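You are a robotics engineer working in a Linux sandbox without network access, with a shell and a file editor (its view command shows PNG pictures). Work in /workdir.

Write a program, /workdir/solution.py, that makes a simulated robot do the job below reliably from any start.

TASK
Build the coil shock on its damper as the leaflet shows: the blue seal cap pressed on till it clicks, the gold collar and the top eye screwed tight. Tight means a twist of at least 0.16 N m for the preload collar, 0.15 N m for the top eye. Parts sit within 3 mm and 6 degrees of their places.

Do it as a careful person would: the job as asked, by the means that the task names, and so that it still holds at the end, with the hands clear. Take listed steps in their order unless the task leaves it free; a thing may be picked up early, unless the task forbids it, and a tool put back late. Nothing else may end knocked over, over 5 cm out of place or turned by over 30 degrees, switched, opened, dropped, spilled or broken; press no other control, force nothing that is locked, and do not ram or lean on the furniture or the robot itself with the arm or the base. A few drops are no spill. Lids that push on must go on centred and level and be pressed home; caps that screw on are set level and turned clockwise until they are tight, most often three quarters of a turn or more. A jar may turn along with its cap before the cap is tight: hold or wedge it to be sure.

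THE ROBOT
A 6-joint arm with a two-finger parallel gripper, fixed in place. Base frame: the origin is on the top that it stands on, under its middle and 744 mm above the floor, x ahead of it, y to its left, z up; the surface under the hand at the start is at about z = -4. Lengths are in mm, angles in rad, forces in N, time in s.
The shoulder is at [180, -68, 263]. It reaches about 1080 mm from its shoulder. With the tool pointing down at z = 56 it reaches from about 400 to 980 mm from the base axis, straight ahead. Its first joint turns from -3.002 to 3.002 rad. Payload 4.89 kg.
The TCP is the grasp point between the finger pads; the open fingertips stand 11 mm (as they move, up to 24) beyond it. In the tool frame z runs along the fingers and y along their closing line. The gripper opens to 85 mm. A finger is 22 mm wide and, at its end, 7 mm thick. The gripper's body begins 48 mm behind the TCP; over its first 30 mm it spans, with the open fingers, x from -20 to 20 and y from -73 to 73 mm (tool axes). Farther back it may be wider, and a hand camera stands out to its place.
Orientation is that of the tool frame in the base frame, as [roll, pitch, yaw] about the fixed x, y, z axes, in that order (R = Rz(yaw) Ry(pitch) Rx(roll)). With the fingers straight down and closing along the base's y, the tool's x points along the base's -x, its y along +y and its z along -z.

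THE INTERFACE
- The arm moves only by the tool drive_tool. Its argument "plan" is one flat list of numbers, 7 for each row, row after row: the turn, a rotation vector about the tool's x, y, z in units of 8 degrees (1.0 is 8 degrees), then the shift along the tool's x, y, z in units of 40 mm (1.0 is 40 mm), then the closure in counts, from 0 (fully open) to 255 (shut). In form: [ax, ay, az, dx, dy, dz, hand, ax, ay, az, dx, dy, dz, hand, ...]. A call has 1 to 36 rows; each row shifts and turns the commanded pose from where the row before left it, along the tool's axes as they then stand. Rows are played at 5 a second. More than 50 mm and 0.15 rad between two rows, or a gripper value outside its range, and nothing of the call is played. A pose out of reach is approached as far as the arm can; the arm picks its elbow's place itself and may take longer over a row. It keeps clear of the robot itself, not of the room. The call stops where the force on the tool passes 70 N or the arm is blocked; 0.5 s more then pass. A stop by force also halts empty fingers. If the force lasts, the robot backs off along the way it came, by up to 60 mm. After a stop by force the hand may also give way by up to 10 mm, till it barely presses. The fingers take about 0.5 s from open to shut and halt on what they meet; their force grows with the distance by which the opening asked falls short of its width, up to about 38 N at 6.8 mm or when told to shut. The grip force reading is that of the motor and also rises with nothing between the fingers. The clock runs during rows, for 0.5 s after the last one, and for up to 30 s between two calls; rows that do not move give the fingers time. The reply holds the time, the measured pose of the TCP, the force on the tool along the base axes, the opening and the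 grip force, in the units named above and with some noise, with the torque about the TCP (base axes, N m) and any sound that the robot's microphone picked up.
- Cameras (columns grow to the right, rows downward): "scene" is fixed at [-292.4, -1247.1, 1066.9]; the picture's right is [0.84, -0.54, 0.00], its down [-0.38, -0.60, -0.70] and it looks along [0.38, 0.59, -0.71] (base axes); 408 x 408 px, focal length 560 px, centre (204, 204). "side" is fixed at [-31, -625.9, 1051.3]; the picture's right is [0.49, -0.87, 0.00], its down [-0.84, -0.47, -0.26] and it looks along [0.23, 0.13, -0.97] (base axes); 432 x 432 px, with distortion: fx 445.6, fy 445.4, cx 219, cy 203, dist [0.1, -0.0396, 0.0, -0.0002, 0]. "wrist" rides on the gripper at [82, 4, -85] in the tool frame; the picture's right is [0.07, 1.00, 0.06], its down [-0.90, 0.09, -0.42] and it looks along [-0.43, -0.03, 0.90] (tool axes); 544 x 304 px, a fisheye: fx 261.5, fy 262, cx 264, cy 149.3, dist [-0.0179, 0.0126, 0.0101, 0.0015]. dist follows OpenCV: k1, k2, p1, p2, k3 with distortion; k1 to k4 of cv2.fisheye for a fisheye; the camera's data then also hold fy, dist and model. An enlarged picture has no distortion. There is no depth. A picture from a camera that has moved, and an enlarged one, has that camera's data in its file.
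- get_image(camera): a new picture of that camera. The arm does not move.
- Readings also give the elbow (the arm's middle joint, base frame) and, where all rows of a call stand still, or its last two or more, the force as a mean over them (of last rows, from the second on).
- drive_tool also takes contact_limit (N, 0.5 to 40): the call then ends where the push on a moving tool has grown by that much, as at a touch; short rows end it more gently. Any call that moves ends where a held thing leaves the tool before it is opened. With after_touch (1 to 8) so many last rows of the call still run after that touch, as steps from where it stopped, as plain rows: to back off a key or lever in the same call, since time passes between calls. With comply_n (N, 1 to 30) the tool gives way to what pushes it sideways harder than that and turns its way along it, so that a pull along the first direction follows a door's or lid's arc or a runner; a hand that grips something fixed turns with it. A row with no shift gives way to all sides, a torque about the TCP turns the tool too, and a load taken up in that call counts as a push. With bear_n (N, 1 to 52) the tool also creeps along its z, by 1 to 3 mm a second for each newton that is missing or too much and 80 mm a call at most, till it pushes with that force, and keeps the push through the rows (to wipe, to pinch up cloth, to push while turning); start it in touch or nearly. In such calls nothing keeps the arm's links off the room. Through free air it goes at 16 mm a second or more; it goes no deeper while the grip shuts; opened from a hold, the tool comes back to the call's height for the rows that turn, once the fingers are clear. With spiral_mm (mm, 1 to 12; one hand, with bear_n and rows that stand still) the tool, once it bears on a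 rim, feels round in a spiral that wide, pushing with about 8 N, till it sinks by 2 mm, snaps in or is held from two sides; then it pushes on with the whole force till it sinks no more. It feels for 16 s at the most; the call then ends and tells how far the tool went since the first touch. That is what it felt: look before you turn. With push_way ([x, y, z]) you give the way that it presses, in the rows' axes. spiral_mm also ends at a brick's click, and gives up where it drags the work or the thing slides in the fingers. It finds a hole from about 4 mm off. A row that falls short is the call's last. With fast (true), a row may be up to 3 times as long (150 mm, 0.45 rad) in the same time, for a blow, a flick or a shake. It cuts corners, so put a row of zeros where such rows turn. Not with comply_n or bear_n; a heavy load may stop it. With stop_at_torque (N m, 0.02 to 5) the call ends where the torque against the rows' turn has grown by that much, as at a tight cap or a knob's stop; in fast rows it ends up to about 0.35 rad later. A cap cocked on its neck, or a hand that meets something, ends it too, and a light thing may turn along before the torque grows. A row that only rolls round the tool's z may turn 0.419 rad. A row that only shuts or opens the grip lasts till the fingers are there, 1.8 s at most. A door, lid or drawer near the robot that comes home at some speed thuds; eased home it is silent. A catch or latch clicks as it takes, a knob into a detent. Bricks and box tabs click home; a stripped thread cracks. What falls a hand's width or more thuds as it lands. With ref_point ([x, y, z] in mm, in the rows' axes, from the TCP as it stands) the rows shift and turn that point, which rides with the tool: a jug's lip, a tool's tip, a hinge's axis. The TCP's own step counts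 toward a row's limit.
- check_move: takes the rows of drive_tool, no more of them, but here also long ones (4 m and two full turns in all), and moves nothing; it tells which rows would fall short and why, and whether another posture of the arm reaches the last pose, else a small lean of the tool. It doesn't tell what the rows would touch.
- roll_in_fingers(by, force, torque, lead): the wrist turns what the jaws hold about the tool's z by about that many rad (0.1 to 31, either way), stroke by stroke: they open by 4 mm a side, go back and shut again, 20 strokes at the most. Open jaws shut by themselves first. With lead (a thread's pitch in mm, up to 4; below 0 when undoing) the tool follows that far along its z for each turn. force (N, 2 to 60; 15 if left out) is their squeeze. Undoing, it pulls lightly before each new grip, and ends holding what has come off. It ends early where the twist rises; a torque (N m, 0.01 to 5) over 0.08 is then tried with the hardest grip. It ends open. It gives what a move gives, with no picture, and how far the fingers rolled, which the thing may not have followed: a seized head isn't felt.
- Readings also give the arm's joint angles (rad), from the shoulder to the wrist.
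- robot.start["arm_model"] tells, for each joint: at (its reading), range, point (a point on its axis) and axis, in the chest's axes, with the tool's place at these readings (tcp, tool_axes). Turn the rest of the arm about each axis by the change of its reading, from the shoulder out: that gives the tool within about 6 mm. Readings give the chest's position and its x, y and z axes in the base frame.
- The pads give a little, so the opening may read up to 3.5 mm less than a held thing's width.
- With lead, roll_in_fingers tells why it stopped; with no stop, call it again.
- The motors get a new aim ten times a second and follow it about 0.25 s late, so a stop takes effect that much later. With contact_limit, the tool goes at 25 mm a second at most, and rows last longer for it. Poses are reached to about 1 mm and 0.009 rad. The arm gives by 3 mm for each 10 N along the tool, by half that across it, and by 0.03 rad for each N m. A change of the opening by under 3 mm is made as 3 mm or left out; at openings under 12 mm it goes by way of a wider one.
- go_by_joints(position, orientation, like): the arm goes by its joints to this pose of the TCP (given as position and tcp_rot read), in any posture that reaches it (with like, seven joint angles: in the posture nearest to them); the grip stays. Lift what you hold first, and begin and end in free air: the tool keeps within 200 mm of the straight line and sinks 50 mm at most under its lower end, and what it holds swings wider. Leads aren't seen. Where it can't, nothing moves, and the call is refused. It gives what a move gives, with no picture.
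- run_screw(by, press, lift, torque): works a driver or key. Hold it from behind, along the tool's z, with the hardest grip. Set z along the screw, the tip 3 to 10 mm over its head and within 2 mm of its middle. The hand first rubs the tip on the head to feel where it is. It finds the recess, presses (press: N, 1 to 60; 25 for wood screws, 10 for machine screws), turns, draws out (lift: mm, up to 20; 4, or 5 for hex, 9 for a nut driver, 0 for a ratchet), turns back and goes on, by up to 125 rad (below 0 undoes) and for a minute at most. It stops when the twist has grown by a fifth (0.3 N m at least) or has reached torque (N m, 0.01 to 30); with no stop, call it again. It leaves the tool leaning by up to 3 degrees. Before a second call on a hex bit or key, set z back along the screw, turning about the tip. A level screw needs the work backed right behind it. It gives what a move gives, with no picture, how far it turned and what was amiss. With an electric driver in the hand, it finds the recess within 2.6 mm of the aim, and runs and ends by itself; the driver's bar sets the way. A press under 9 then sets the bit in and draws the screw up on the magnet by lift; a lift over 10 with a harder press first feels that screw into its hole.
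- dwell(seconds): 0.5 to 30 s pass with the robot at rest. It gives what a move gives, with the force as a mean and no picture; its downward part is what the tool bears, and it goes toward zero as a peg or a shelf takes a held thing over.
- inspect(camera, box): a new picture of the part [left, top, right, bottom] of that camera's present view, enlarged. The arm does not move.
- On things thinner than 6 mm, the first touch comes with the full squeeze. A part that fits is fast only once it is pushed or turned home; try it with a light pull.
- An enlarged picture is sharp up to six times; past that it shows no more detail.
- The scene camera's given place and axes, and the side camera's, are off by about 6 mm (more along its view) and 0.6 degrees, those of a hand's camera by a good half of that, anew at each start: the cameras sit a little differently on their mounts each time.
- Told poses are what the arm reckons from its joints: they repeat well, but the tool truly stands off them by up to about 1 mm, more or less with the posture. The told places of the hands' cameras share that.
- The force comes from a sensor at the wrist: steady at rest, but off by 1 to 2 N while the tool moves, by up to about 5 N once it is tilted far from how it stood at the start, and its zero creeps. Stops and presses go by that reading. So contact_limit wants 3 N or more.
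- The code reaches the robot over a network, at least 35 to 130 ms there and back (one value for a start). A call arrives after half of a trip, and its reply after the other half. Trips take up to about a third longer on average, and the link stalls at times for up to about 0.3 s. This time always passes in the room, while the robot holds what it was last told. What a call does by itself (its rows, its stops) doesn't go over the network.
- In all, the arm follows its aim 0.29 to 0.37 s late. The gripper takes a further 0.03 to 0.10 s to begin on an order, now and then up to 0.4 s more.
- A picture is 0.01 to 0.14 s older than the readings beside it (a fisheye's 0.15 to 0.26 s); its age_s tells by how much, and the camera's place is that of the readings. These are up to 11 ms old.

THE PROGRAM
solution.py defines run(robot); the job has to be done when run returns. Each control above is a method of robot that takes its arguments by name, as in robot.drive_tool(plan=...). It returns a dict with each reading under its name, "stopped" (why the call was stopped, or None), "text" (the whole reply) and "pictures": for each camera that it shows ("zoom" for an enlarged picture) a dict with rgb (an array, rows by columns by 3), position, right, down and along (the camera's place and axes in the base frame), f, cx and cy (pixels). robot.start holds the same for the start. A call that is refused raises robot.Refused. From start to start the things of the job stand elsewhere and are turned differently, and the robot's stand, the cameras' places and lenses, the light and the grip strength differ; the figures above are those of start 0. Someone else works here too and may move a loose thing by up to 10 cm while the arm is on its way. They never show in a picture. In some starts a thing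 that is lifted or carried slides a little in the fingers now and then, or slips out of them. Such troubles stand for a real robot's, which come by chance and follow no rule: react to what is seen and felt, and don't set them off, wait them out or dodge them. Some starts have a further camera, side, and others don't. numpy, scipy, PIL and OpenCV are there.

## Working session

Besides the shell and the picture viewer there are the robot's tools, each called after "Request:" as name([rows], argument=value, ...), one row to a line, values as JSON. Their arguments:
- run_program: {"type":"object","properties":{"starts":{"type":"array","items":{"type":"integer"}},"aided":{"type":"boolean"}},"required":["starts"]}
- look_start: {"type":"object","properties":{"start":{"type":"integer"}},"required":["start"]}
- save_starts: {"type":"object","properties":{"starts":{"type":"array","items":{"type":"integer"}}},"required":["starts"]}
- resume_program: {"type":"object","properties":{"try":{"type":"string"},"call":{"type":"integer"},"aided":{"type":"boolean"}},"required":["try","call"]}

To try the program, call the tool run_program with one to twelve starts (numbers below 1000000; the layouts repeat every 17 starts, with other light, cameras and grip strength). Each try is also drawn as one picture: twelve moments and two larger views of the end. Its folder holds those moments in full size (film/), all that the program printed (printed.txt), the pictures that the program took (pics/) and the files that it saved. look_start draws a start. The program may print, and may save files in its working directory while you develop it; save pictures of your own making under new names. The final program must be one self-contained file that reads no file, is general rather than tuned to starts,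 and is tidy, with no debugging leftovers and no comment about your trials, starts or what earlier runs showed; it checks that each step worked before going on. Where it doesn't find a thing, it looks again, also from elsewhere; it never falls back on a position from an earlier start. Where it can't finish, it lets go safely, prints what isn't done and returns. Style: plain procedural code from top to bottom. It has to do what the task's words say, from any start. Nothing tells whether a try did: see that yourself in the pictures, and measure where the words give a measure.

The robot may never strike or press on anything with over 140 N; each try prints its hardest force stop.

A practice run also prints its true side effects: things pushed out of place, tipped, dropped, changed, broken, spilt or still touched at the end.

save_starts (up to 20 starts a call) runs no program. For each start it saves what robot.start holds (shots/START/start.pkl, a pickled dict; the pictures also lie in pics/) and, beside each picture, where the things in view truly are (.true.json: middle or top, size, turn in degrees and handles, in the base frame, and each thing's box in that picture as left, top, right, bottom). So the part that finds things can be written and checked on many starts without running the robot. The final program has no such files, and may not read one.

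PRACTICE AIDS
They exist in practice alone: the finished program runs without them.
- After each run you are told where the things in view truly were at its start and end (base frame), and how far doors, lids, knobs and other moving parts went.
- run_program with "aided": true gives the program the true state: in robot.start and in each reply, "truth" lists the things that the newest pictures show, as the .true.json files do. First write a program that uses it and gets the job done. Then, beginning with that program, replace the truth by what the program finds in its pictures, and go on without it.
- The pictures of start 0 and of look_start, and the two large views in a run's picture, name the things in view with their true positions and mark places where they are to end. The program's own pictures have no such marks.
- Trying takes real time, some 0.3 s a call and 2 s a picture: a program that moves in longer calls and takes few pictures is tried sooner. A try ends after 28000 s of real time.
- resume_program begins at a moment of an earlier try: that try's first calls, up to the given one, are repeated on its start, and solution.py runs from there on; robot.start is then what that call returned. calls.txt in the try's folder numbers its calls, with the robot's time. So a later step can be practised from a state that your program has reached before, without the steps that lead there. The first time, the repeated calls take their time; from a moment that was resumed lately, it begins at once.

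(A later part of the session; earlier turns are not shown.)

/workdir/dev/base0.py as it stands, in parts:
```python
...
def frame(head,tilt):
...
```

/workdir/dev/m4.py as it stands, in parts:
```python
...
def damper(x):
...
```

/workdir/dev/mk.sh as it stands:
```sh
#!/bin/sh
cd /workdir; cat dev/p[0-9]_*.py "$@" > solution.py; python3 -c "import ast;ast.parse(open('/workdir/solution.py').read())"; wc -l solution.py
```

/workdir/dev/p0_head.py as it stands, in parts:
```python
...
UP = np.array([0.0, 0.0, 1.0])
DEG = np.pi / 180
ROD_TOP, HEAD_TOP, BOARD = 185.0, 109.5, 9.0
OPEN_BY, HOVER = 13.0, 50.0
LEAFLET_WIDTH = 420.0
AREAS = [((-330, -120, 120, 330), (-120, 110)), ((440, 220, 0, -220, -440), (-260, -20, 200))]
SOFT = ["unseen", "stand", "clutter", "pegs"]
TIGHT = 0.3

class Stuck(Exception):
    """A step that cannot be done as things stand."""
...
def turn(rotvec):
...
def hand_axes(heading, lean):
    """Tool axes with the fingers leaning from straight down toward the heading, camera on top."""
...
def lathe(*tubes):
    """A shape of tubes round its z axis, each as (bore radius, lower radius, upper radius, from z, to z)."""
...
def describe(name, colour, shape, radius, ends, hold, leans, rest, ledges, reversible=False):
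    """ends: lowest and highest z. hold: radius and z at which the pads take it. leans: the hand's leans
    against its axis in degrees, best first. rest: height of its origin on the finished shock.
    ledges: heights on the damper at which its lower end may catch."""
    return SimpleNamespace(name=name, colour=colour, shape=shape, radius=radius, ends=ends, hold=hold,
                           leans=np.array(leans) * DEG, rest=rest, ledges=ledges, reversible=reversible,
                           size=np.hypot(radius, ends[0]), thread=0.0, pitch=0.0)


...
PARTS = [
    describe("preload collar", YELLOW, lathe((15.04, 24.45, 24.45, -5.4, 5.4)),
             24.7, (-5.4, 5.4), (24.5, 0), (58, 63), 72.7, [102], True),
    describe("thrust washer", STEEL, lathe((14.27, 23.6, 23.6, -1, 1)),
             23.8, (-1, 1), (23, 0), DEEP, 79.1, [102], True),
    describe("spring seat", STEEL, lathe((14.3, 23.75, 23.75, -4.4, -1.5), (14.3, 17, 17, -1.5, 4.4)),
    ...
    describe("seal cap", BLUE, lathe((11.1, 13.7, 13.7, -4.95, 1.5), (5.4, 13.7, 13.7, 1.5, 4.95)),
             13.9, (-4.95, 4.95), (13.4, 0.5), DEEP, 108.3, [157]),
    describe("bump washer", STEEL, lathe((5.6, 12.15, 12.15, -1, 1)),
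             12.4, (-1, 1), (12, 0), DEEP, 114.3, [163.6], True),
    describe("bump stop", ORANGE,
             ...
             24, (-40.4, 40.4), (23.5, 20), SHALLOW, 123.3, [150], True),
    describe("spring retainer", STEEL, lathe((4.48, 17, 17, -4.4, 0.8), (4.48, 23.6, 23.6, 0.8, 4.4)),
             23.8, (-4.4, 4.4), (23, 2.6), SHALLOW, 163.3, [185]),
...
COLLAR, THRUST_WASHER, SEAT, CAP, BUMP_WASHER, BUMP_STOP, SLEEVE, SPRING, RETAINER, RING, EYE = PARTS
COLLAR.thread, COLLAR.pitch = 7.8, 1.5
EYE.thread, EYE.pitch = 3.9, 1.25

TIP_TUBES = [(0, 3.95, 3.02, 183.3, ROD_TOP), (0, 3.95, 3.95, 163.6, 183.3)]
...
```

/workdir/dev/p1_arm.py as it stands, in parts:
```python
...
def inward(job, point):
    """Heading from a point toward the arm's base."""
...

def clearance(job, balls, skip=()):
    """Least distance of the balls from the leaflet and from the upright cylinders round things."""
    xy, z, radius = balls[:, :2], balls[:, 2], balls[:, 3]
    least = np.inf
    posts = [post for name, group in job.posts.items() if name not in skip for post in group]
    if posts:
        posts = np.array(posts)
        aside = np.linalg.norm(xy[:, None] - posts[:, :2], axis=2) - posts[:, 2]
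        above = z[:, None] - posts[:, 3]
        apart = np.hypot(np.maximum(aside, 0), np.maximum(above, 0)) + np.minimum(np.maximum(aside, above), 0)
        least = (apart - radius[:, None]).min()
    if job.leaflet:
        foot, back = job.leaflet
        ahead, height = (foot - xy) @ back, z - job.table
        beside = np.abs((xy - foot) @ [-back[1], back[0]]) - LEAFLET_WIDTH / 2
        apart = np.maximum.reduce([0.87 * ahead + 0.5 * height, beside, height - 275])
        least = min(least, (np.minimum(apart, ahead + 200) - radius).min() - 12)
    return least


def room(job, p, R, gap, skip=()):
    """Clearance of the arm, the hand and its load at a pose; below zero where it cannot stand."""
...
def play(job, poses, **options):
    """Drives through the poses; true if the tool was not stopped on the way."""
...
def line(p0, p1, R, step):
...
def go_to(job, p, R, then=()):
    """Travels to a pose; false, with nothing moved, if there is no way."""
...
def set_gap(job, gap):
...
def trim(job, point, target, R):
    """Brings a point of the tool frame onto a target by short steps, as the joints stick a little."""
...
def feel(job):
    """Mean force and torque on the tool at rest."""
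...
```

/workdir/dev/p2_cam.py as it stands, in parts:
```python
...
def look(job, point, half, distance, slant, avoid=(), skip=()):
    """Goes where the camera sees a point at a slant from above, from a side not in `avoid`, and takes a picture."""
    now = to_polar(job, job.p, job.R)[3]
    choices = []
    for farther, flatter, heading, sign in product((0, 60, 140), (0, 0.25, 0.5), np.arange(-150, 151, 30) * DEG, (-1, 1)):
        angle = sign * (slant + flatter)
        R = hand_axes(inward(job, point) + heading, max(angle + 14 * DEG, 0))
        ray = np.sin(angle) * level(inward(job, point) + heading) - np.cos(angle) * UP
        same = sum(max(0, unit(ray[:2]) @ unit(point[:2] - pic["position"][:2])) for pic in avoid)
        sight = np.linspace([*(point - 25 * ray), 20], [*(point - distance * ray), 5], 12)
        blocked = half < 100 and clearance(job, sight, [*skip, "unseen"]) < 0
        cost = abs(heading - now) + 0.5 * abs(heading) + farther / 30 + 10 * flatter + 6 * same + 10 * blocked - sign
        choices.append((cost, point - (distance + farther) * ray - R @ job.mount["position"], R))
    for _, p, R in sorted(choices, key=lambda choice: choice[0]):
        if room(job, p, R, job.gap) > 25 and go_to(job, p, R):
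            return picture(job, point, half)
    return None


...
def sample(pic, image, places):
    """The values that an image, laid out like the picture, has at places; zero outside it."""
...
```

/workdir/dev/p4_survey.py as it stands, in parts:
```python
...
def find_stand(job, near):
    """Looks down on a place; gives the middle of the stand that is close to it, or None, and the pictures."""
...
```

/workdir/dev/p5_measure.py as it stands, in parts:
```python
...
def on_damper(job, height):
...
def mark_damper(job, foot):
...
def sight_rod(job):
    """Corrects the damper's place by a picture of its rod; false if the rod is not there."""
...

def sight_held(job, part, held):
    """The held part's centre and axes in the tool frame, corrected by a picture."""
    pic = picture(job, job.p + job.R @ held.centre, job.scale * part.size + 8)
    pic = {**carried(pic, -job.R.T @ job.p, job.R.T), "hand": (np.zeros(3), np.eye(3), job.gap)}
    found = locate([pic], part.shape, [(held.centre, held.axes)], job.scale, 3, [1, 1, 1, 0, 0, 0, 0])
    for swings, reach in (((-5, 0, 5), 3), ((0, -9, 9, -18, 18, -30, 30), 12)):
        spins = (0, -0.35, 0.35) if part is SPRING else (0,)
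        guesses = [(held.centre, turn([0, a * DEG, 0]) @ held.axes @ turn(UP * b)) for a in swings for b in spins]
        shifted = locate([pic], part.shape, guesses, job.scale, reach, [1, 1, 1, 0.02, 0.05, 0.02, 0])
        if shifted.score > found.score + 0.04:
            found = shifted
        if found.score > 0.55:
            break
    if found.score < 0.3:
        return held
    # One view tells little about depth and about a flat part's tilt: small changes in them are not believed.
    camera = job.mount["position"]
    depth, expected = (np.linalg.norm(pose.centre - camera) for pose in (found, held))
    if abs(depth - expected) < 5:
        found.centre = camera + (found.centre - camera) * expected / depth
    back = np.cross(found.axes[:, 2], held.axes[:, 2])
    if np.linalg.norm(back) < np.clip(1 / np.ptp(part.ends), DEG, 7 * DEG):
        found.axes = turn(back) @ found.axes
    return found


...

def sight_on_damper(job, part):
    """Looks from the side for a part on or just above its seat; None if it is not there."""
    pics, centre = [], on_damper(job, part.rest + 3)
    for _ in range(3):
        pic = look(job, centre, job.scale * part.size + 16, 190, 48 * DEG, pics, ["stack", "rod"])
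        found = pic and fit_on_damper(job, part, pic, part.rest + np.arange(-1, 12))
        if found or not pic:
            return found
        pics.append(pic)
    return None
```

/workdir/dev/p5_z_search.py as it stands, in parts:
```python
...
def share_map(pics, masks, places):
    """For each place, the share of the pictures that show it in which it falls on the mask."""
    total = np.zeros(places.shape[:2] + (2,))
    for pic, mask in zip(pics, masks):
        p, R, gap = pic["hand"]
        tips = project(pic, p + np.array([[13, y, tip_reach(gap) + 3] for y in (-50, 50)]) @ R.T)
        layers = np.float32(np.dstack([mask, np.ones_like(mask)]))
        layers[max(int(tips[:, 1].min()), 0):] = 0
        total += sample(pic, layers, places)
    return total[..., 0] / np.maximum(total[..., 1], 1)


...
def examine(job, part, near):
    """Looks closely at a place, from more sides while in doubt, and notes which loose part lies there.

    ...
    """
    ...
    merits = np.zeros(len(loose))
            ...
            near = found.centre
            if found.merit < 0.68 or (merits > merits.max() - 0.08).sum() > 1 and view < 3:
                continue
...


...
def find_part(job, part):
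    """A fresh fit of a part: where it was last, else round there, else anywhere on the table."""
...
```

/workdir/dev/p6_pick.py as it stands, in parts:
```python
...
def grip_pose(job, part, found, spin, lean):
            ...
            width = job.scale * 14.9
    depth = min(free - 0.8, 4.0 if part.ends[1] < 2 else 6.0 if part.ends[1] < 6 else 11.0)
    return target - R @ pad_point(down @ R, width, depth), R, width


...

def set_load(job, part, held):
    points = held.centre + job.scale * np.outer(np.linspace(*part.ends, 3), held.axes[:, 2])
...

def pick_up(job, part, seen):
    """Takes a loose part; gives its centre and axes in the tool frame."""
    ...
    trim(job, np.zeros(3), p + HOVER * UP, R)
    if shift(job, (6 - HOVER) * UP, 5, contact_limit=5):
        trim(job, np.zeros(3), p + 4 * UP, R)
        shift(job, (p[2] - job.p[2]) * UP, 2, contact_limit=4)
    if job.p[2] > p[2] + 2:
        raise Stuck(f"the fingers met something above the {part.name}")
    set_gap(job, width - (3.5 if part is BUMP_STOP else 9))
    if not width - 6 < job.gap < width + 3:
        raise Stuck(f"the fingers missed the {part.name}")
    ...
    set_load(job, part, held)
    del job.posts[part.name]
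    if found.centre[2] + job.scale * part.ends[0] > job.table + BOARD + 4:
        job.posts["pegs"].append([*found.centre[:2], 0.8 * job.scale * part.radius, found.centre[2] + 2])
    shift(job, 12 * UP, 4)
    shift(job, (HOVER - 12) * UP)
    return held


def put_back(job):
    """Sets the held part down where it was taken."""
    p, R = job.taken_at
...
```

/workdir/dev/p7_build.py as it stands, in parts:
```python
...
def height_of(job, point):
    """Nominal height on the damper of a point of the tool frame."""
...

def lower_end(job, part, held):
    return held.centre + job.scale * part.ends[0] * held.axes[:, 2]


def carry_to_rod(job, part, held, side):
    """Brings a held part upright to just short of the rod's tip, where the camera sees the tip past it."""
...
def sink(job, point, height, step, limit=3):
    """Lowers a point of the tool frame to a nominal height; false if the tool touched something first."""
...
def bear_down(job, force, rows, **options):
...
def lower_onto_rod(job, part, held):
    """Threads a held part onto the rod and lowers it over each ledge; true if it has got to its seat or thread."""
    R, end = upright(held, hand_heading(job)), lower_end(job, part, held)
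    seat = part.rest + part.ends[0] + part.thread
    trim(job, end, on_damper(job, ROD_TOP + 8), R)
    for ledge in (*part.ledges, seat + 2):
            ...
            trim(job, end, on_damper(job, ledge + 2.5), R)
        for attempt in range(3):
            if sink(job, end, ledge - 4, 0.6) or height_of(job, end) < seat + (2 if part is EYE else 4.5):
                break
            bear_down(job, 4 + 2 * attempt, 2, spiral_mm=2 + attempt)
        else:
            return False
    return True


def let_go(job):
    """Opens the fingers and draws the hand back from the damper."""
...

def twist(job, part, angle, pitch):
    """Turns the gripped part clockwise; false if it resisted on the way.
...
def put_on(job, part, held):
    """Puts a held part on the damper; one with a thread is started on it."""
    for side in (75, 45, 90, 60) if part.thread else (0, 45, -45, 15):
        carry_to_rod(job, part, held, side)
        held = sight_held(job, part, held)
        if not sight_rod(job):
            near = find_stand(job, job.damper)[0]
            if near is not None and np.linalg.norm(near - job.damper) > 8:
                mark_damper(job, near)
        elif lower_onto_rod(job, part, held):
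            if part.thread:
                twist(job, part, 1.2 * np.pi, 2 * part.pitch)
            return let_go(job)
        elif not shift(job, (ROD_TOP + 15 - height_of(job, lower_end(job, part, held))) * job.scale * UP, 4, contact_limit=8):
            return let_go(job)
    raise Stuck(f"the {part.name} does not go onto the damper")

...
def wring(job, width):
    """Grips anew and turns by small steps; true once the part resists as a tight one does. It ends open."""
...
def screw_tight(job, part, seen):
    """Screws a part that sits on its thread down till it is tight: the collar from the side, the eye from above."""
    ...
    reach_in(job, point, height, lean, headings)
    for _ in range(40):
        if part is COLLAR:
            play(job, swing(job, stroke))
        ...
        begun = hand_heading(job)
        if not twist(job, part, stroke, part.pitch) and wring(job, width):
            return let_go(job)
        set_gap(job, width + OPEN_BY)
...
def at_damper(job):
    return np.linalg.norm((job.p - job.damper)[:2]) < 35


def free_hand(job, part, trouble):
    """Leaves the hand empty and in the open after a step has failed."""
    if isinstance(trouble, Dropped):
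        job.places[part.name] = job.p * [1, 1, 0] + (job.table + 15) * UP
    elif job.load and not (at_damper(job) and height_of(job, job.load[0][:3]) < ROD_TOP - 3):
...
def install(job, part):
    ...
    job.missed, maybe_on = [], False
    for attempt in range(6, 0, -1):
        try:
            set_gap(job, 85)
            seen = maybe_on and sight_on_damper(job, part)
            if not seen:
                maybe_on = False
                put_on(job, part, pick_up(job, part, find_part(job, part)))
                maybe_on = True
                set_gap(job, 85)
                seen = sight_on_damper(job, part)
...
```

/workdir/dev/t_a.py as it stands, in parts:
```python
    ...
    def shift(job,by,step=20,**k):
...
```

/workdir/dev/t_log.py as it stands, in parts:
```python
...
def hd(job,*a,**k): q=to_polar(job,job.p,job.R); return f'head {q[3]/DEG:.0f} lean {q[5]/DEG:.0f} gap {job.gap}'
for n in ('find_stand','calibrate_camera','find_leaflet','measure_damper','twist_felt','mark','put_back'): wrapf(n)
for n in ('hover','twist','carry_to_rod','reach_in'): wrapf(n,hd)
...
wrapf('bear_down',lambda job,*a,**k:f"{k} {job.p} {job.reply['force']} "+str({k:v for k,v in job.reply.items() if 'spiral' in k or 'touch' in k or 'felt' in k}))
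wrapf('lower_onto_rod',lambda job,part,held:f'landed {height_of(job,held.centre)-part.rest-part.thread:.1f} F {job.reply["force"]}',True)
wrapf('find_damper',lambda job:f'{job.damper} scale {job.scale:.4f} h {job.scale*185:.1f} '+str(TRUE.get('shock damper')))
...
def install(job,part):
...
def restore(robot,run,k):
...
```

```bash
cd /workdir && sed -n 276,302p runs/026_start41/log.txt | grep -v " is \|mark\|fit \|! " | cut -c1-190; echo; sed -n '476,$p' runs/026_start36/log.txt | grep -v " is \|mark\|fit \|! " | cut -c1-190
```

```text
   761 #658   sink  [-11.8   0.1  24.4] 101.35 0.60 -> False [-0.   0.2] z 108.2
   765 #659   bear_down  4 2 -> None {'spiral_mm': 2} [ 334.9 -383.5  128.8] [1.1, 0.0, 1.6] {'the tool went since the first touch': [-0.7, 0.1, 0.1]}
   766 #660   sink  [-11.8   0.1  24.4] 101.35 0.60 -> False [-0.7  0.1] z 108.1
   784 #661   bear_down  6 2 -> None {'spiral_mm': 3} [ 334.9 -383.2  128.6] [3.5, -10.9, 5.5] {'the tool went since the first touch': [-0.2, 0.5, 0.0]}
   785 #662   sink  [-11.8   0.1  24.4] 101.35 0.60 -> False [-0.4  0.6] z 108.0
   802 #663   bear_down  8 2 -> None {'spiral_mm': 4} [ 334.8 -384.8  127.6] [8.3, 3.7, 10.1] {'the tool went since the first touch': [-0.2, -1.5, -1.0]}
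   802 #663  } lower_onto_rod -> False landed 3.6 F [8.3, 3.7, 10.1]
   808 #667  sight_on_damper  seal cap {
   810 #670  } sight_on_damper -> <[ 330.  -375.8  105.6] ax[0.0, -0.0, 1.0] score=0.83 height=110.12 f075> TRUE [330.0, -375.0, 106.0] yaw -23.0 tilt 0
   810 #670  press_home  seal cap [12 20 28] {
   820 #677   reach_in  [-11.    0.   24.3] 125.25 0.70 .. -> None head 0 lean 40 gap 30.1
   825 #679   sink  [-11.    0.   24.3] 110.25 1 -> False [ 0.  -0.4] z 115.2
   827 #680   bear_down  12 4 -> None {} [ 334.6 -382.1  136.5] [-0.2, 1.4, 11.2] {}
   828 #681   bear_down  20 4 -> None {} [ 334.7 -382.2  136.3] [1.2, 2.3, 20.4] {}
   830 #682   bear_down  28 4 -> None {} [ 334.7 -382.   135.2] [-1.6, 4.3, 27.5] {}
   834 #685  } press_home -> True head 0 lean 40 gap 27.3
   834 #685  sight_on_damper  seal cap {
   835 #688  } sight_on_damper -> <[ 330.2 -375.9  104.7] ax[0.0, -0.0, 1.0] score=0.80 height=109.26 f076> TRUE [330.0, -375.0, 105.0] yaw -23.0 tilt 0
   835 #688  === INSTALL 4 bump washer real 909 cpu 83

  1231 #806  } sight_held -> <[ 5.1  0.  20.3] ax[0.87, -0.0, -0.5] score=0.73 f100> head 67 lean 60 gap 24.9
  1231 #807  sight_rod  -> True [ 412.2 -389.4    2.6]
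  1231 #807  lower_onto_rod  top eye <[ 5.1  0.  20.3] ax[0.87, -0.0, -0.5] score=0.73 f100> {
  1234 #809   sink  [-14.6   0.   31.8] 186.60 4 5 -> True [-0.1 -0. ] z 186.0
  1238 #812   sink  [-14.6   0.   31.8] 178.60 0.60 -> False [0.1 0.2] z 183.9
  1255 #813   bear_down  4 2 -> None {'spiral_mm': 2} [ 432.1 -380.8  215.4] [-0.9, -1.8, 1.1] {'the tool went since the first touch': [2.1, -0.6, 2.8]}
  1256 #814   sink  [-14.6   0.   31.8] 178.60 0.60 -> False [ 1.8 -2.2] z 185.7
  1262 #815   bear_down  6 2 -> None {'spiral_mm': 3} [ 432.  -381.4  214.2] [-0.9, -1.9, 2.1] {'the tool went since the first touch': [-0.2, 0.1, -0.3]}
  1263 #816   sink  [-14.6   0.   31.8] 178.60 0.60 -> False [ 1.5 -2.5] z 185.4
  1273 #817   bear_down  8 2 -> None {'spiral_mm': 4} [ 428.2 -373.6  215.3] [-1.9, -4.1, 10.0] {'the tool went since the first touch': [-4.1, 7.7, 1.1]}
  1273 #817  } lower_onto_rod -> False landed 6.2 F [-1.9, -4.1, 10.0]
  1276 #820  carry_to_rod  top eye <[ 5.1  0.  20.3] ax[0.87, -0.0, -0.5] score=0.73 f100> 45 -> None head 40 lean 60 gap 24.0
  1276 #820  sight_held  top eye <[ 5.1  0.  20.3] ax[0.87, -0.0, -0.5] score=0.73 f100> {
  1276 #821  } sight_held -> <[ 5.1  0.1 20.3] ax[0.86, -0.11, -0.5] score=0.68 f104> head 40 lean 60 gap 24.0
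  1276 #822  sight_rod  -> True [ 412.1 -389.8    2.6]
  1276 #822  lower_onto_rod  top eye <[ 5.1  0.1 20.3] ax[0.86, -0.11, -0.5] score=0.68 f104> {
  1280 #825   sink  [-14.5   2.6  31.8] 186.60 4 5 -> True [ 0.5 -0.1] z 187.1
  1285 #829   sink  [-14.5   2.6  31.8] 178.60 0.60 -> False [-0.2 -0.3] z 185.4
  1293 #830   bear_down  4 2 -> None {'spiral_mm': 2} [ 433.8 -392.3  213. ] [-1.2, -3.1, 2.5] {'the tool went since the first touch': [2.0, -1.7, -1.9]}
  1294 #831   sink  [-14.5   2.6  31.8] 178.60 0.60 -> False [ 1.6 -3. ] z 183.5
  1311 #832   bear_down  6 2 -> None {'spiral_mm': 3} [ 433.6 -392.   213.4] [1.1, 4.0, 5.0] {'the tool went since the first touch': [-0.3, 0.3, 0.4]}
  1312 #833   sink  [-14.5   2.6  31.8] 178.60 0.60 -> False [ 1.6 -3. ] z 183.7
  1318 #834   bear_down  8 2 -> None {'spiral_mm': 4} [ 433.7 -389.8  213. ] [0.4, -4.8, 1.6] {'the tool went since the first touch': [0.1, 2.3, -0.2]}
  1318 #834  } lower_onto_rod -> False landed 3.0 F [0.4, -4.8, 1.6]
  1322 #837  carry_to_rod  top eye <[ 5.1  0.1 20.3] ax[0.86, -0.11, -0.5] score=0.68 f104> 90 -> None head 82 lean 60 gap 23.5
  1322 #837  sight_held  top eye <[ 5.1  0.1 20.3] ax[0.86, -0.11, -0.5] score=0.68 f104> {
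  1322 #838  } sight_held -> <[ 5.2  0.2 20.4] ax[0.81, -0.26, -0.52] score=0.70 f107> head 82 lean 60 gap 23.5
  1322 #839  sight_rod  -> True [ 412.2 -389.3    2.6]
  1322 #839  lower_onto_rod  top eye <[ 5.2  0.2 20.4] ax[0.81, -0.26, -0.52] score=0.70 f107> {
  1326 #841   sink  [-13.4   6.1  32.3] 186.60 4 5 -> True [0.7 0.1] z 186.6
  1328 #843   sink  [-13.4   6.1  32.3] 178.60 0.60 -> False [0.2 0.3] z 182.8
  1332 #844   bear_down  4 2 -> None {'spiral_mm': 2} [ 426.1 -374.6  212.8] [-1.9, 0.5, 1.7] {'the tool went since the first touch': [-0.1, 0.1, -0.2]}
  1333 #845   sink  [-13.4   6.1  32.3] 178.60 0.60 -> False [0.1 0. ] z 182.8
  1337 #846   bear_down  6 2 -> None {'spiral_mm': 3} [ 426.1 -374.5  212.7] [-0.4, -1.6, 1.2] {'the tool went since the first touch': [0.0, 0.0, 0.0]}
  1338 #847   sink  [-13.4   6.1  32.3] 178.60 0.60 -> False [ 0.2 -0. ] z 182.7
  1345 #848   bear_down  8 2 -> None {'spiral_mm': 4} [ 426.3 -374.7  212.7] [1.3, -0.6, 0.7] {'the tool went since the first touch': [0.1, -0.2, 0.0]}
  1345 #848  } lower_onto_rod -> False landed 2.1 F [1.3, -0.6, 0.7]
  1350 #852  sight_on_damper  top eye {
  1353 #855  } sight_on_damper -> <[ 412.4 -389.7  207.5] ax[-0.01, -0.0, 1.0] score=0.75 height=206.97 f109> TRUE [412.0, -389.0, 201.0] yaw -47.0 tilt 0
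  1353 #855  screw_tight  top eye <[ 412.4 -389.7  207.5] ax[-0.01, -0.0, 1.0] score=0.75 height=206.97 f109> {
  1370 #865   reach_in  [-0.   0.  17.4] 206.97 0.00 [3.89] -> None head 90 lean 0 gap 37.6
  1385 #874   twist  top eye 3.14 1.25 -> True head -89 lean 0 gap 24.9
  1404 #881   twist  top eye 3.14 1.25 -> True head -89 lean 0 gap 24.9
  1427 #892   twist  top eye 3.14 1.25 -> True head -89 lean -0 gap 24.9
  1450 #904   twist  top eye 3.14 1.25 -> True head -89 lean -0 gap 24.4
  1468 #911   twist  top eye 3.14 1.25 -> True head -89 lean -0 gap 24.4
  1489 #921   twist  top eye 3.14 1.25 -> True head -89 lean 0 gap 24.4
  1513 #933   twist  top eye 3.14 1.25 -> True head -89 lean -0 gap 24.9
  1536 #945   twist  top eye 3.14 1.25 -> True head -89 lean -0 gap 24.4
  1556 #954   twist  top eye 3.14 1.25 -> True head -89 lean -0 gap 24.9
  1578 #966   twist  top eye 3.14 1.25 -> False head -64 lean 0 gap 24.9
  1578 #966   wring  24.36 {
  1580 #968    twist_felt  -> 0.02 
  1584 #972    twist_felt  -> 0.12 
  1586 #975    twist_felt  -> 0.15 
  1588 #978    twist_felt  -> 0.19 
  1590 #981    twist_felt  -> 0.18 
  1592 #984    twist_felt  -> 0.21 
  1594 #987    twist_felt  -> 0.21 
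  1596 #990    twist_felt  -> 0.23 
  1598 #993    twist_felt  -> 0.27 
  1600 #996    twist_felt  -> 0.26 
  1602 #999    twist_felt  -> 0.27 
  1604 #1002   twist_felt  -> 0.29 
  1606 #1005   twist_felt  -> 0.31 
  1608 #1008   twist_felt  -> 0.35 
  1610 #1009  } wring -> True head -83 lean 0 gap 37.6
  1612 #1011 } screw_tight -> None head -83 lean 0 gap 50.8
  1612 #1011 sight_on_damper  top eye {
  1615 #1014 } sight_on_damper -> <[ 411.8 -389.2  201.1] ax[0.01, 0.01, 1.0] score=0.73 height=200.52 f110> TRUE [412.0, -389.0, 195.0] yaw -38.0 tilt 0
```

```bash
cd /workdir && cp -r dev dev_bak1 && python3 - <<'E'
import re
def sub(f,a,b,n=1):
    s=open(f'dev/{f}.py').read(); assert s.count(a)>=1,(f,a); assert n==0 or s.count(a)==n,(f,a,s.count(a)); open(f'dev/{f}.py','w').write(s.replace(a,b))
# --- the robot's own mount
sub('p0_head','LEAFLET_WIDTH = 420.0\n','LEAFLET_WIDTH = 420.0\nPLATE_LOW, PLATE_HIGH = np.array([-125, -240, -1000]), np.array([155, 120, 100])\nMAST = [-82, -178, 45, 1000]\n')
sub('p1_arm','''def clearance(job, balls, skip=()):
    """Least distance of the balls from the leaflet and from the upright cylinders round things."""
    xy, z, radius = balls[:, :2], balls[:, 2], balls[:, 3]
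    least = np.inf
    posts = [post for name, group in job.posts.items() if name not in skip for post in group]
    if posts:
        posts = np.array(posts)
        aside = np.linalg.norm(xy[:, None] - posts[:, :2], axis=2) - posts[:, 2]
        above = z[:, None] - posts[:, 3]
        apart = np.hypot(np.maximum(aside, 0), np.maximum(above, 0)) + np.minimum(np.maximum(aside, above), 0)
        least = (apart - radius[:, None]).min()
''','''def from_plate(points):
    """Distances of points from the plate that carries the arm and its camera mast."""
    return np.linalg.norm(points - np.clip(points, PLATE_LOW, PLATE_HIGH), axis=-1)


def clearance(job, balls, skip=()):
    """Least distance of the balls from the arm's plate, the leaflet and the upright cylinders round things."""
    xy, z, radius = balls[:, :2], balls[:, 2], balls[:, 3]
    posts = np.array([MAST] + [post for name, group in job.posts.items() if name not in skip for post in group])
    aside = np.linalg.norm(xy[:, None] - posts[:, :2], axis=2) - posts[:, 2]
    above = z[:, None] - posts[:, 3]
    apart = np.hypot(np.maximum(aside, 0), np.maximum(above, 0)) + np.minimum(np.maximum(aside, above), 0)
    least = (np.minimum(apart.min(1), from_plate(balls[:, :3]) - 10) - radius).min()
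''')
sub('p5_z_search','''        total += sample(pic, layers, places)
''','''        rays = pic["position"] - places
        seen = from_plate(places + rays * (PLATE_HIGH[2] - places[..., 2:]) / rays[..., 2:]) > 15
        total += sample(pic, layers, places) * seen[..., None]
''')
sub('p5_z_search','''            if found.merit < 0.68 or (merits > merits.max() - 0.08).sum() > 1 and view < 3:''',
'''            if found.merit < (0.8 if view == 1 else 0.68) or (merits > merits.max() - 0.08).sum() > 1 and view < 3:''')
sub('p2_cam','''        choices.append((cost, point - (distance + farther) * ray - R @ job.mount["position"], R))
''','''        if angle > -35 * DEG:
            choices.append((cost, point - (distance + farther) * ray - R @ job.mount["position"], R))
''')
# --- parts
sub('p0_head','''    ledges: heights on the damper at which its lower end may catch."""''','''    ledges: heights on the damper at which its lower end may catch. proud: how far above its rest it
    sits till it is screwed or pressed home. squeeze: by how much the fingers are shut past its width."""''')
sub('p0_head','thread=0.0, pitch=0.0)','proud=0.0, pitch=0.0, squeeze=9.0)')
sub('p0_head','''COLLAR.thread, COLLAR.pitch = 7.8, 1.5
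EYE.thread, EYE.pitch = 3.9, 1.25
''','''COLLAR.proud, COLLAR.pitch = 7.8, 1.5
EYE.proud, EYE.pitch = 5.0, 1.25
CAP.proud, BUMP_STOP.squeeze = 3.0, 3.5
''')
sub('p0_head','108.3, [157])','108.3, [185, 157])')
sub('p0_head','114.3, [163.6], True)','114.3, [185, 163.6], True)')
sub('p0_head','lathe((4.48, 17, 17, -4.4, 0.8)','lathe((13, 17, 17, -4.4, 0.8)')
# --- picking
sub('p6_pick','''    depth = min(free - 0.8, 4.0 if part.ends[1] < 2 else 6.0 if part.ends[1] < 6 else 11.0)''',
'''    depth = np.clip(free - 0.8, 1.8, 4.0 if part.ends[1] < 2 else 6.0 if part.ends[1] < 6 else 11.0)''')
sub('p6_pick','''def pick_up(job, part, seen):''','''def weigh(job):
    """Lifts by two short steps; gives the mean downward pull on the tool."""
    pull = 0.0
    for step in (3.5, 2):
        shift(job, step * UP, 2)
        pull -= feel(job)[0][2] / 2
    return pull


def rock_loose(job, part, held):
    """Levers a held part off its peg by rocking it over each side of its foot, and leaves it just above the peg."""
    p, R = job.taken_at
    play(job, line(job.p, p + UP, R, 1.5))
    for side in (1, -1):
        pivot = job.p + job.R @ (lower_end(job, part, held) + [0, side * 0.75 * job.scale * part.radius, 0])
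        rolls = [turn(side * a * DEG * np.cross(UP, R[:, 1])) for a in np.linspace(1.5, 10.5, 7)]
        play(job, [(pivot + roll @ (job.p - pivot), roll @ job.R) for roll in rolls])
    play(job, line(job.p, p + 4 * UP, R, 1))


def pick_up(job, part, seen):''')
sub('p6_pick','''    set_gap(job, width - (3.5 if part is BUMP_STOP else 9))
''','''    set_gap(job, width - part.squeeze)
''')
sub('p6_pick','''    if shift(job, (6 - HOVER) * UP, 5, contact_limit=5):
        trim(job, np.zeros(3), p + 4 * UP, R)
        shift(job, (p[2] - job.p[2]) * UP, 2, contact_limit=4)
    if job.p[2] > p[2] + 2:
        raise Stuck(f"the fingers met something above the {part.name}")
''','''    if not shift(job, (6 - HOVER) * UP, 5, contact_limit=6):
        raise Stuck(f"the fingers met something above the {part.name}")
    empty = -feel(job)[0][2] / 2
    trim(job, np.zeros(3), p + 4 * UP, R)
    empty -= feel(job)[0][2] / 2
    if not any(shift(job, (p[2] - job.p[2]) * UP, 1, contact_limit=4) or job.p[2] < p[2] + 2 for _ in range(2)):
        raise Stuck(f"the fingers met something beside the {part.name}")
''')
sub('p6_pick','''    shift(job, 12 * UP, 4)
    shift(job, (HOVER - 12) * UP)
    return held
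''','''    if weigh(job) - empty > (2.1 if part.ends[1] < 6 else 6):
        rock_loose(job, part, held)
        job.load = []
        job.posts["pegs"] = pegs
        raise Stuck(f"the {part.name} sat fast and was rocked loose")
    shift(job, HOVER * UP, 10)
    return held
''')
sub('p6_pick','''    del job.posts[part.name]
    if found.centre[2] + job.scale * part.ends[0] > job.table + BOARD + 4:
        job.posts["pegs"].append([*found.centre[:2], 0.8 * job.scale * part.radius, found.centre[2] + 2])
    if weigh(job) - empty > (2.1 if part.ends[1] < 6 else 6):
        rock_loose(job, part, held)
        job.load = []
        job.posts["pegs"] = pegs
        raise Stuck(f"the {part.name} sat fast and was rocked loose")
''','''    if part.ends[1] < 6 and found.centre[2] + job.scale * part.ends[0] > job.table + BOARD + 4:
        if weigh(job) - empty > 2.1:
            rock_loose(job, part, held)
            job.load = []
            raise Stuck(f"the {part.name} sat fast on its peg")
        job.posts["pegs"].append([*found.centre[:2], 0.8 * job.scale * part.radius, found.centre[2] + 2])
    del job.posts[part.name]
''')
sub('p7_build','''def lower_end(job, part, held):
    return held.centre + job.scale * part.ends[0] * held.axes[:, 2]


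''','')
sub('p6_pick','''def set_load(job, part, held):''','''def lower_end(job, part, held):
    return held.centre + job.scale * part.ends[0] * held.axes[:, 2]


def set_load(job, part, held):''')
s=open('dev/p6_pick.py').read()
s=s[:s.index('def put_back')]+'''def set_down(job, poses):
    """Lowers the held part to the first of the tool poses that can be reached, and lets it go there."""
    for p, R in poses:
        if go_to(job, p + HOVER * UP, R, [(p, R)]):
            if shift(job, (15 - HOVER) * UP, 4, contact_limit=4):
                shift(job, -14 * UP, 1, contact_limit=3)
            job.load = []
            set_gap(job, job.gap + OPEN_BY)
            return shift(job, HOVER * UP)
    raise Stuck("there is no way to set the part down")


def turn_over(job, part, seen):
    """Takes a part that lies upside down with the hand leaning back, and sets it down leaning ahead, so it tips."""
    tubes = [(bore, high, low, -z1, -z0) for bore, low, high, z0, z1 in part.shape.pieces[0][0]]
    _, radius, _, z0, z1 = max(tubes, key=lambda tube: tube[1])
    inverted = SimpleNamespace(**{**vars(part), "shape": lathe(*tubes), "hold": (radius - 0.4, (z0 + z1) / 2),
                                  "leans": np.array([-42, -36, -30]) * DEG})
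    seen.axes = seen.axes @ np.diag([1, -1, -1])
    held = pick_up(job, inverted, seen)
    place = seen.centre + job.scale * (part.radius - 3) * UP
    axes = [hand_axes(inward(job, place) + heading * DEG, lean * DEG)
            for lean in (78, 72, 66, 60) for heading in sorted(range(-150, 151, 30), key=abs)]
    poses = [(place - R @ held.centre, R) for R in axes]
    set_down(job, [pose for pose in poses if room(job, *pose, job.gap + OPEN_BY, ["pegs"]) > 2])
'''
open('dev/p6_pick.py','w').write(s)
sub('p7_build','        put_back(job)\n','        return set_down(job, [job.taken_at])\n')
sub('p7_build','''    seat = part.rest + part.ends[0] + part.thread
''','''    seat = part.rest + part.ends[0] + part.proud
''')
sub('p7_build','''        for attempt in range(3):
            if sink(job, end, ledge - 4, 0.6) or height_of(job, end) < seat + (2 if part is EYE else 4.5):
                break
            bear_down(job, 4 + 2 * attempt, 2, spiral_mm=2 + attempt)
        else:
            return False
    return True
''','''        for spiral in (0, 2, 3, None):
            if sink(job, end, ledge - 4 - part.proud / 2, 0.6) or height_of(job, end) < seat + 4.5:
                break
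            if spiral is None or part is EYE:
                return False
            if spiral:
                bear_down(job, 2 * spiral, 2, spiral_mm=spiral)
            if off_axis(job, end) > 4.5:
                return False
    return True
''')
sub('p7_build','''def carry_to_rod(''','''def off_axis(job, point):
    """Distance from the damper's axis of a point of the tool frame."""
    return np.linalg.norm((job.p + job.R @ point - job.damper)[:2])


def carry_to_rod(''')
sub('p7_build','''    for side in (75, 45, 90, 60) if part.thread else (0, 45, -45, 15):
        carry_to_rod(job, part, held, side)
        held = sight_held(job, part, held)
        if not sight_rod(job):
            near = find_stand(job, job.damper)[0]
            if near is not None and np.linalg.norm(near - job.damper) > 8:
                mark_damper(job, near)
        elif lower_onto_rod(job, part, held):
            if part.thread:
                twist(job, part, 1.2 * np.pi, 2 * part.pitch)
            return let_go(job)
        elif not shift(job, (ROD_TOP + 15 - height_of(job, lower_end(job, part, held))) * job.scale * UP, 4, contact_limit=8):
            return let_go(job)
''','''    for side in (75, 45, 90, 60) if part.pitch else (0, 45, -45, 15):
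        carry_to_rod(job, part, held, side)
        held = sight_held(job, part, held)
        if not sight_rod(job):
            follow_damper(job)
            continue
        if lower_onto_rod(job, part, held):
            if part.pitch:
                twist(job, 1.2 * np.pi, 2 * part.pitch)
            if part is not EYE or not shift(job, 5 * UP, 0.3, contact_limit=4):
                return let_go(job)
        depth = (ROD_TOP + 15 - height_of(job, lower_end(job, part, held))) * job.scale
        if not shift(job, depth * UP, 2, contact_limit=6):
            return let_go(job)
''')
sub('p7_build','''    """Puts a held part on the damper; one with a thread is started on it."""''','''    """Puts a held part on the damper. One with a thread is started on it; the eye has to stand a light pull."""''')
sub('p7_build','def twist(job, part, angle, pitch):','def twist(job, angle, pitch):')
sub('p7_build','''        if not twist(job, part, stroke, part.pitch) and wring(job, width):
''','''        near_rest = part is EYE or height < part.rest + 2 or count > 12
        if not twist(job, stroke, part.pitch) and near_rest and wring(job, width):
''')
sub('p7_build','    for _ in range(40):\n','    for count in range(40):\n')
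sub('p7_build','''    return np.linalg.norm((job.p - job.damper)[:2]) < 35
''','''    return off_axis(job, np.zeros(3)) < 35
''')
sub('p7_build','''    for attempt in range(6, 0, -1):
        try:
            set_gap(job, 85)
            seen = maybe_on and sight_on_damper(job, part)
            if not seen:
                maybe_on = False
                put_on(job, part, pick_up(job, part, find_part(job, part)))
                maybe_on = True
''','''    for _ in range(10):
        try:
            set_gap(job, 85)
            seen = maybe_on and sight_on_damper(job, part)
            if not seen:
                loose = find_part(job, part)
                if loose.axes[2, 2] < -0.7 and part is not EYE:
                    turn_over(job, part, loose)
                    continue
                put_on(job, part, pick_up(job, part, loose))
                maybe_on = True
''')
sub('p7_build','''            free_hand(job, part, trouble)
            if attempt == 1:
                raise
''','''            free_hand(job, part, trouble)
    raise Stuck(f"the {part.name} could not be fitted")
''')
sub('p5_measure','''def sight_held(job, part, held):''','''def follow_damper(job):
    """Looks whether the stand has been moved, and notes its new place; true if it has."""
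    near = find_stand(job, job.damper)[0]
    moved = near is not None and np.linalg.norm(near - job.damper) > 8
    if moved:
        mark_damper(job, near)
        if not job.load and look(job, on_damper(job, ROD_TOP), 30, 190, 48 * DEG, skip=["stack", "rod"]):
            sight_rod(job)
    return moved


def sight_held(job, part, held):''')
sub('p5_measure','''        pics.append(pic)
    return None
''','''        pics.append(pic)
    return sight_on_damper(job, part, False) if again and follow_damper(job) else None
''')
sub('p5_measure','def sight_on_damper(job, part):','def sight_on_damper(job, part, again=True):')
sub('p5_measure','''    if found.score < 0.3:
        return held
''','''    if found.score < 0.3:
        return held
    if found.axes[:, 2] @ held.axes[:, 2] < np.cos((25 if found.score > 0.55 else 10) * DEG):
        raise Stuck(f"the {part.name} has turned in the fingers")
''')
sub('t_log',"'mark','put_back')","'mark','set_down','weigh','rock_loose','turn_over','follow_damper')")
sub('t_log','part.thread','part.proud')
E
grep -n "thread\b" dev/p*.py | cut -c1-140; sed -n '/^def pick_up/,/^def set_down/p' dev/p6_pick.py
```

```text
dev/p7_build.py:59:    """Threads a held part onto the rod and lowers it over each ledge; true if it has got to its seat or thread."""
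dev/p7_build.py:110:    """Puts a held part on the damper. One with a thread is started on it; the eye has to stand a light pull."""
dev/p7_build.py:180:    """Screws a part that sits on its thread down till it is tight: the collar from the side, the eye from above."""
dev/p7_build.py:217:    if part.thread:
def pick_up(job, part, seen):
    """Takes a loose part; gives its centre and axes in the tool frame."""
    axes, spin, lean = hover(job, part, seen)
    pic = picture(job, seen.centre, job.scale * part.size + 10)
    near = locate([pic], part.shape, [(seen.centre, axes)], job.scale, 5, [2, 2, 2, 0, 0, 0, 0])
    if near.score < 0.3 or np.linalg.norm(near.centre - seen.centre) > 8:
        job.missed.append(job.R[:, 1])
        raise Stuck(f"the {part.name} is not where it was")
    sway = 0.05 if axes[2, 2] < 0.999 else 0
    both = fit([seen.picture, pic], part.shape, near.centre, axes, job.scale, [2, 2, 2, sway, sway, sway, 0])
    found = fit([pic], part.shape, both.centre, both.axes, job.scale, [2, 2, 0, 0, 0, 0, 0], blur=6)
    p, R, width = grip_pose(job, part, found, spin, lean)

    job.missed.append(R[:, 1])
    set_gap(job, width + OPEN_BY)
    trim(job, np.zeros(3), p + HOVER * UP, R)
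    if not shift(job, (6 - HOVER) * UP, 5, contact_limit=6):
        raise Stuck(f"the fingers met something above the {part.name}")
    empty = -feel(job)[0][2] / 2
    trim(job, np.zeros(3), p + 4 * UP, R)
    empty -= feel(job)[0][2] / 2
    if not any(shift(job, (p[2] - job.p[2]) * UP, 1, contact_limit=4) or job.p[2] < p[2] + 2 for _ in range(2)):
        raise Stuck(f"the fingers met something beside the {part.name}")
    set_gap(job, width - part.squeeze)
    if not width - 6 < job.gap < width + 3:
        raise Stuck(f"the fingers missed the {part.name}")
    job.missed.pop()

    held = SimpleNamespace(centre=(found.centre - job.p) @ job.R * [1, 0, 1], axes=job.R.T @ found.axes)
    job.taken_at = job.p, job.R
    set_load(job, part, held)
    if part.ends[1] < 6 and found.centre[2] + job.scale * part.ends[0] > job.table + BOARD + 4:
        if weigh(job) - empty > 2.1:
            rock_loose(job, part, held)
            job.load = []
            raise Stuck(f"the {part.name} sat fast on its peg")
        job.posts["pegs"].append([*found.centre[:2], 0.8 * job.scale * part.radius, found.centre[2] + 2])
    del job.posts[part.name]
    shift(job, HOVER * UP, 10)
    return held


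def set_down(job, poses):
```

```bash
cd /workdir && sed -i 's/    if part.thread:/    if part.pitch:/' dev/p7_build.py && sed -i 's/job.table + BOARD + 4:/job.table + BOARD + 2.5:/' dev/p6_pick.py && cat > dev/t_a.py <<'E'
def run(robot):
    job=restore(robot,'026_start41',8)
    for part in PARTS[8:]: install(job,part)
    seen=sight_on_damper(job,EYE)
    global TIGHT
    TIGHT=0.62
    screw_tight(job,EYE,seen)
E
dev/mk.sh dev/t_log.py dev/t_a.py
```

```text
1594 solution.py
```

Request:
resume_program(try="026_start41", call=881, aided=true)

```text
start 41: the program crashed; ended at 2341 s after 1381 calls; force stops 0; side effects: the hand isn't clear of sh eye; picture: runs/031_start41/film.png
truly, at the start (base frame, mm): shock damper middle [327.0, -380.0, 87.0], turned -125.0 degrees; thrust washer middle [449.0, -213.0, 14.0], turned -89.0 degrees; spring seat middle [474.0, -118.0, 4.0], turned -11.0 degrees; bump washer middle [375.0, -667.0, 14.0], turned 109.0 degrees; bump stop middle [319.0, -227.0, 9.0], turned -96.0 degrees; dust sleeve middle [334.0, -529.0, 32.0], turned -20.0 degrees; coil spring middle [342.0, -117.0, 42.0], turned -148.0 degrees; spring retainer middle [519.0, -600.0, 13.0], turned -105.0 degrees; rebound ring middle [396.0, -212.0, 4.0], turned -59.0 degrees; preload collar middle [474.0, -653.0, 6.0], turned 114.0 degrees; seal cap middle [343.0, -640.0, 5.0], turned -11.0 degrees; top eye middle [413.0, -582.0, 10.0], turned 72.0 degrees; collar board middle [427.0, -585.0, 3.0], turned -65.0 degrees
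truly, at the end (base frame, mm): shock damper middle [332.0, -385.0, 87.0], turned -141.0 degrees; spring seat middle [332.0, -385.0, 79.0], turned 4.0 degrees; dust sleeve middle [333.0, -385.0, 116.0], turned -32.0 degrees; coil spring middle [333.0, -385.0, 120.0], turned 171.0 degrees; spring retainer middle [333.0, -385.0, 162.0], turned -122.0 degrees; rebound ring middle [333.0, -385.0, 172.0], turned -118.0 degrees; preload collar middle [332.0, -385.0, 67.0], turned -146.0 degrees; top eye middle [332.0, -385.0, 195.0], turned -82.0 degrees; spring board middle [369.0, -165.0, 3.0], turned -87.0 degrees; collar board middle [428.0, -586.0, 3.0], turned -64.0 degrees; shock leaflet middle [673.0, -259.0, 123.0], turned -75.0 degrees
spring retainer: the spring retainer sat fast on its peg
spring retainer: the spring retainer sat fast on its peg
spring retainer: the spring retainer sat fast on its peg
Traceback (most recent call last):
  File "solution.py", line 1594, in run
    screw_tight(job,EYE,seen)
    ~~~~~~~~~~~^^^^^^^^^^^^^^
  File "solution.py", line 1547, in g
    try: r=fn(*a,**k)
           ~~^^^^^^^^
  File "solution.py", line 1418, in screw_tight
    raise Stuck(f"the fingers missed the {part.name} on the damper")
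<run_path>.Stuck: the fingers missed the top eye on the damper
```

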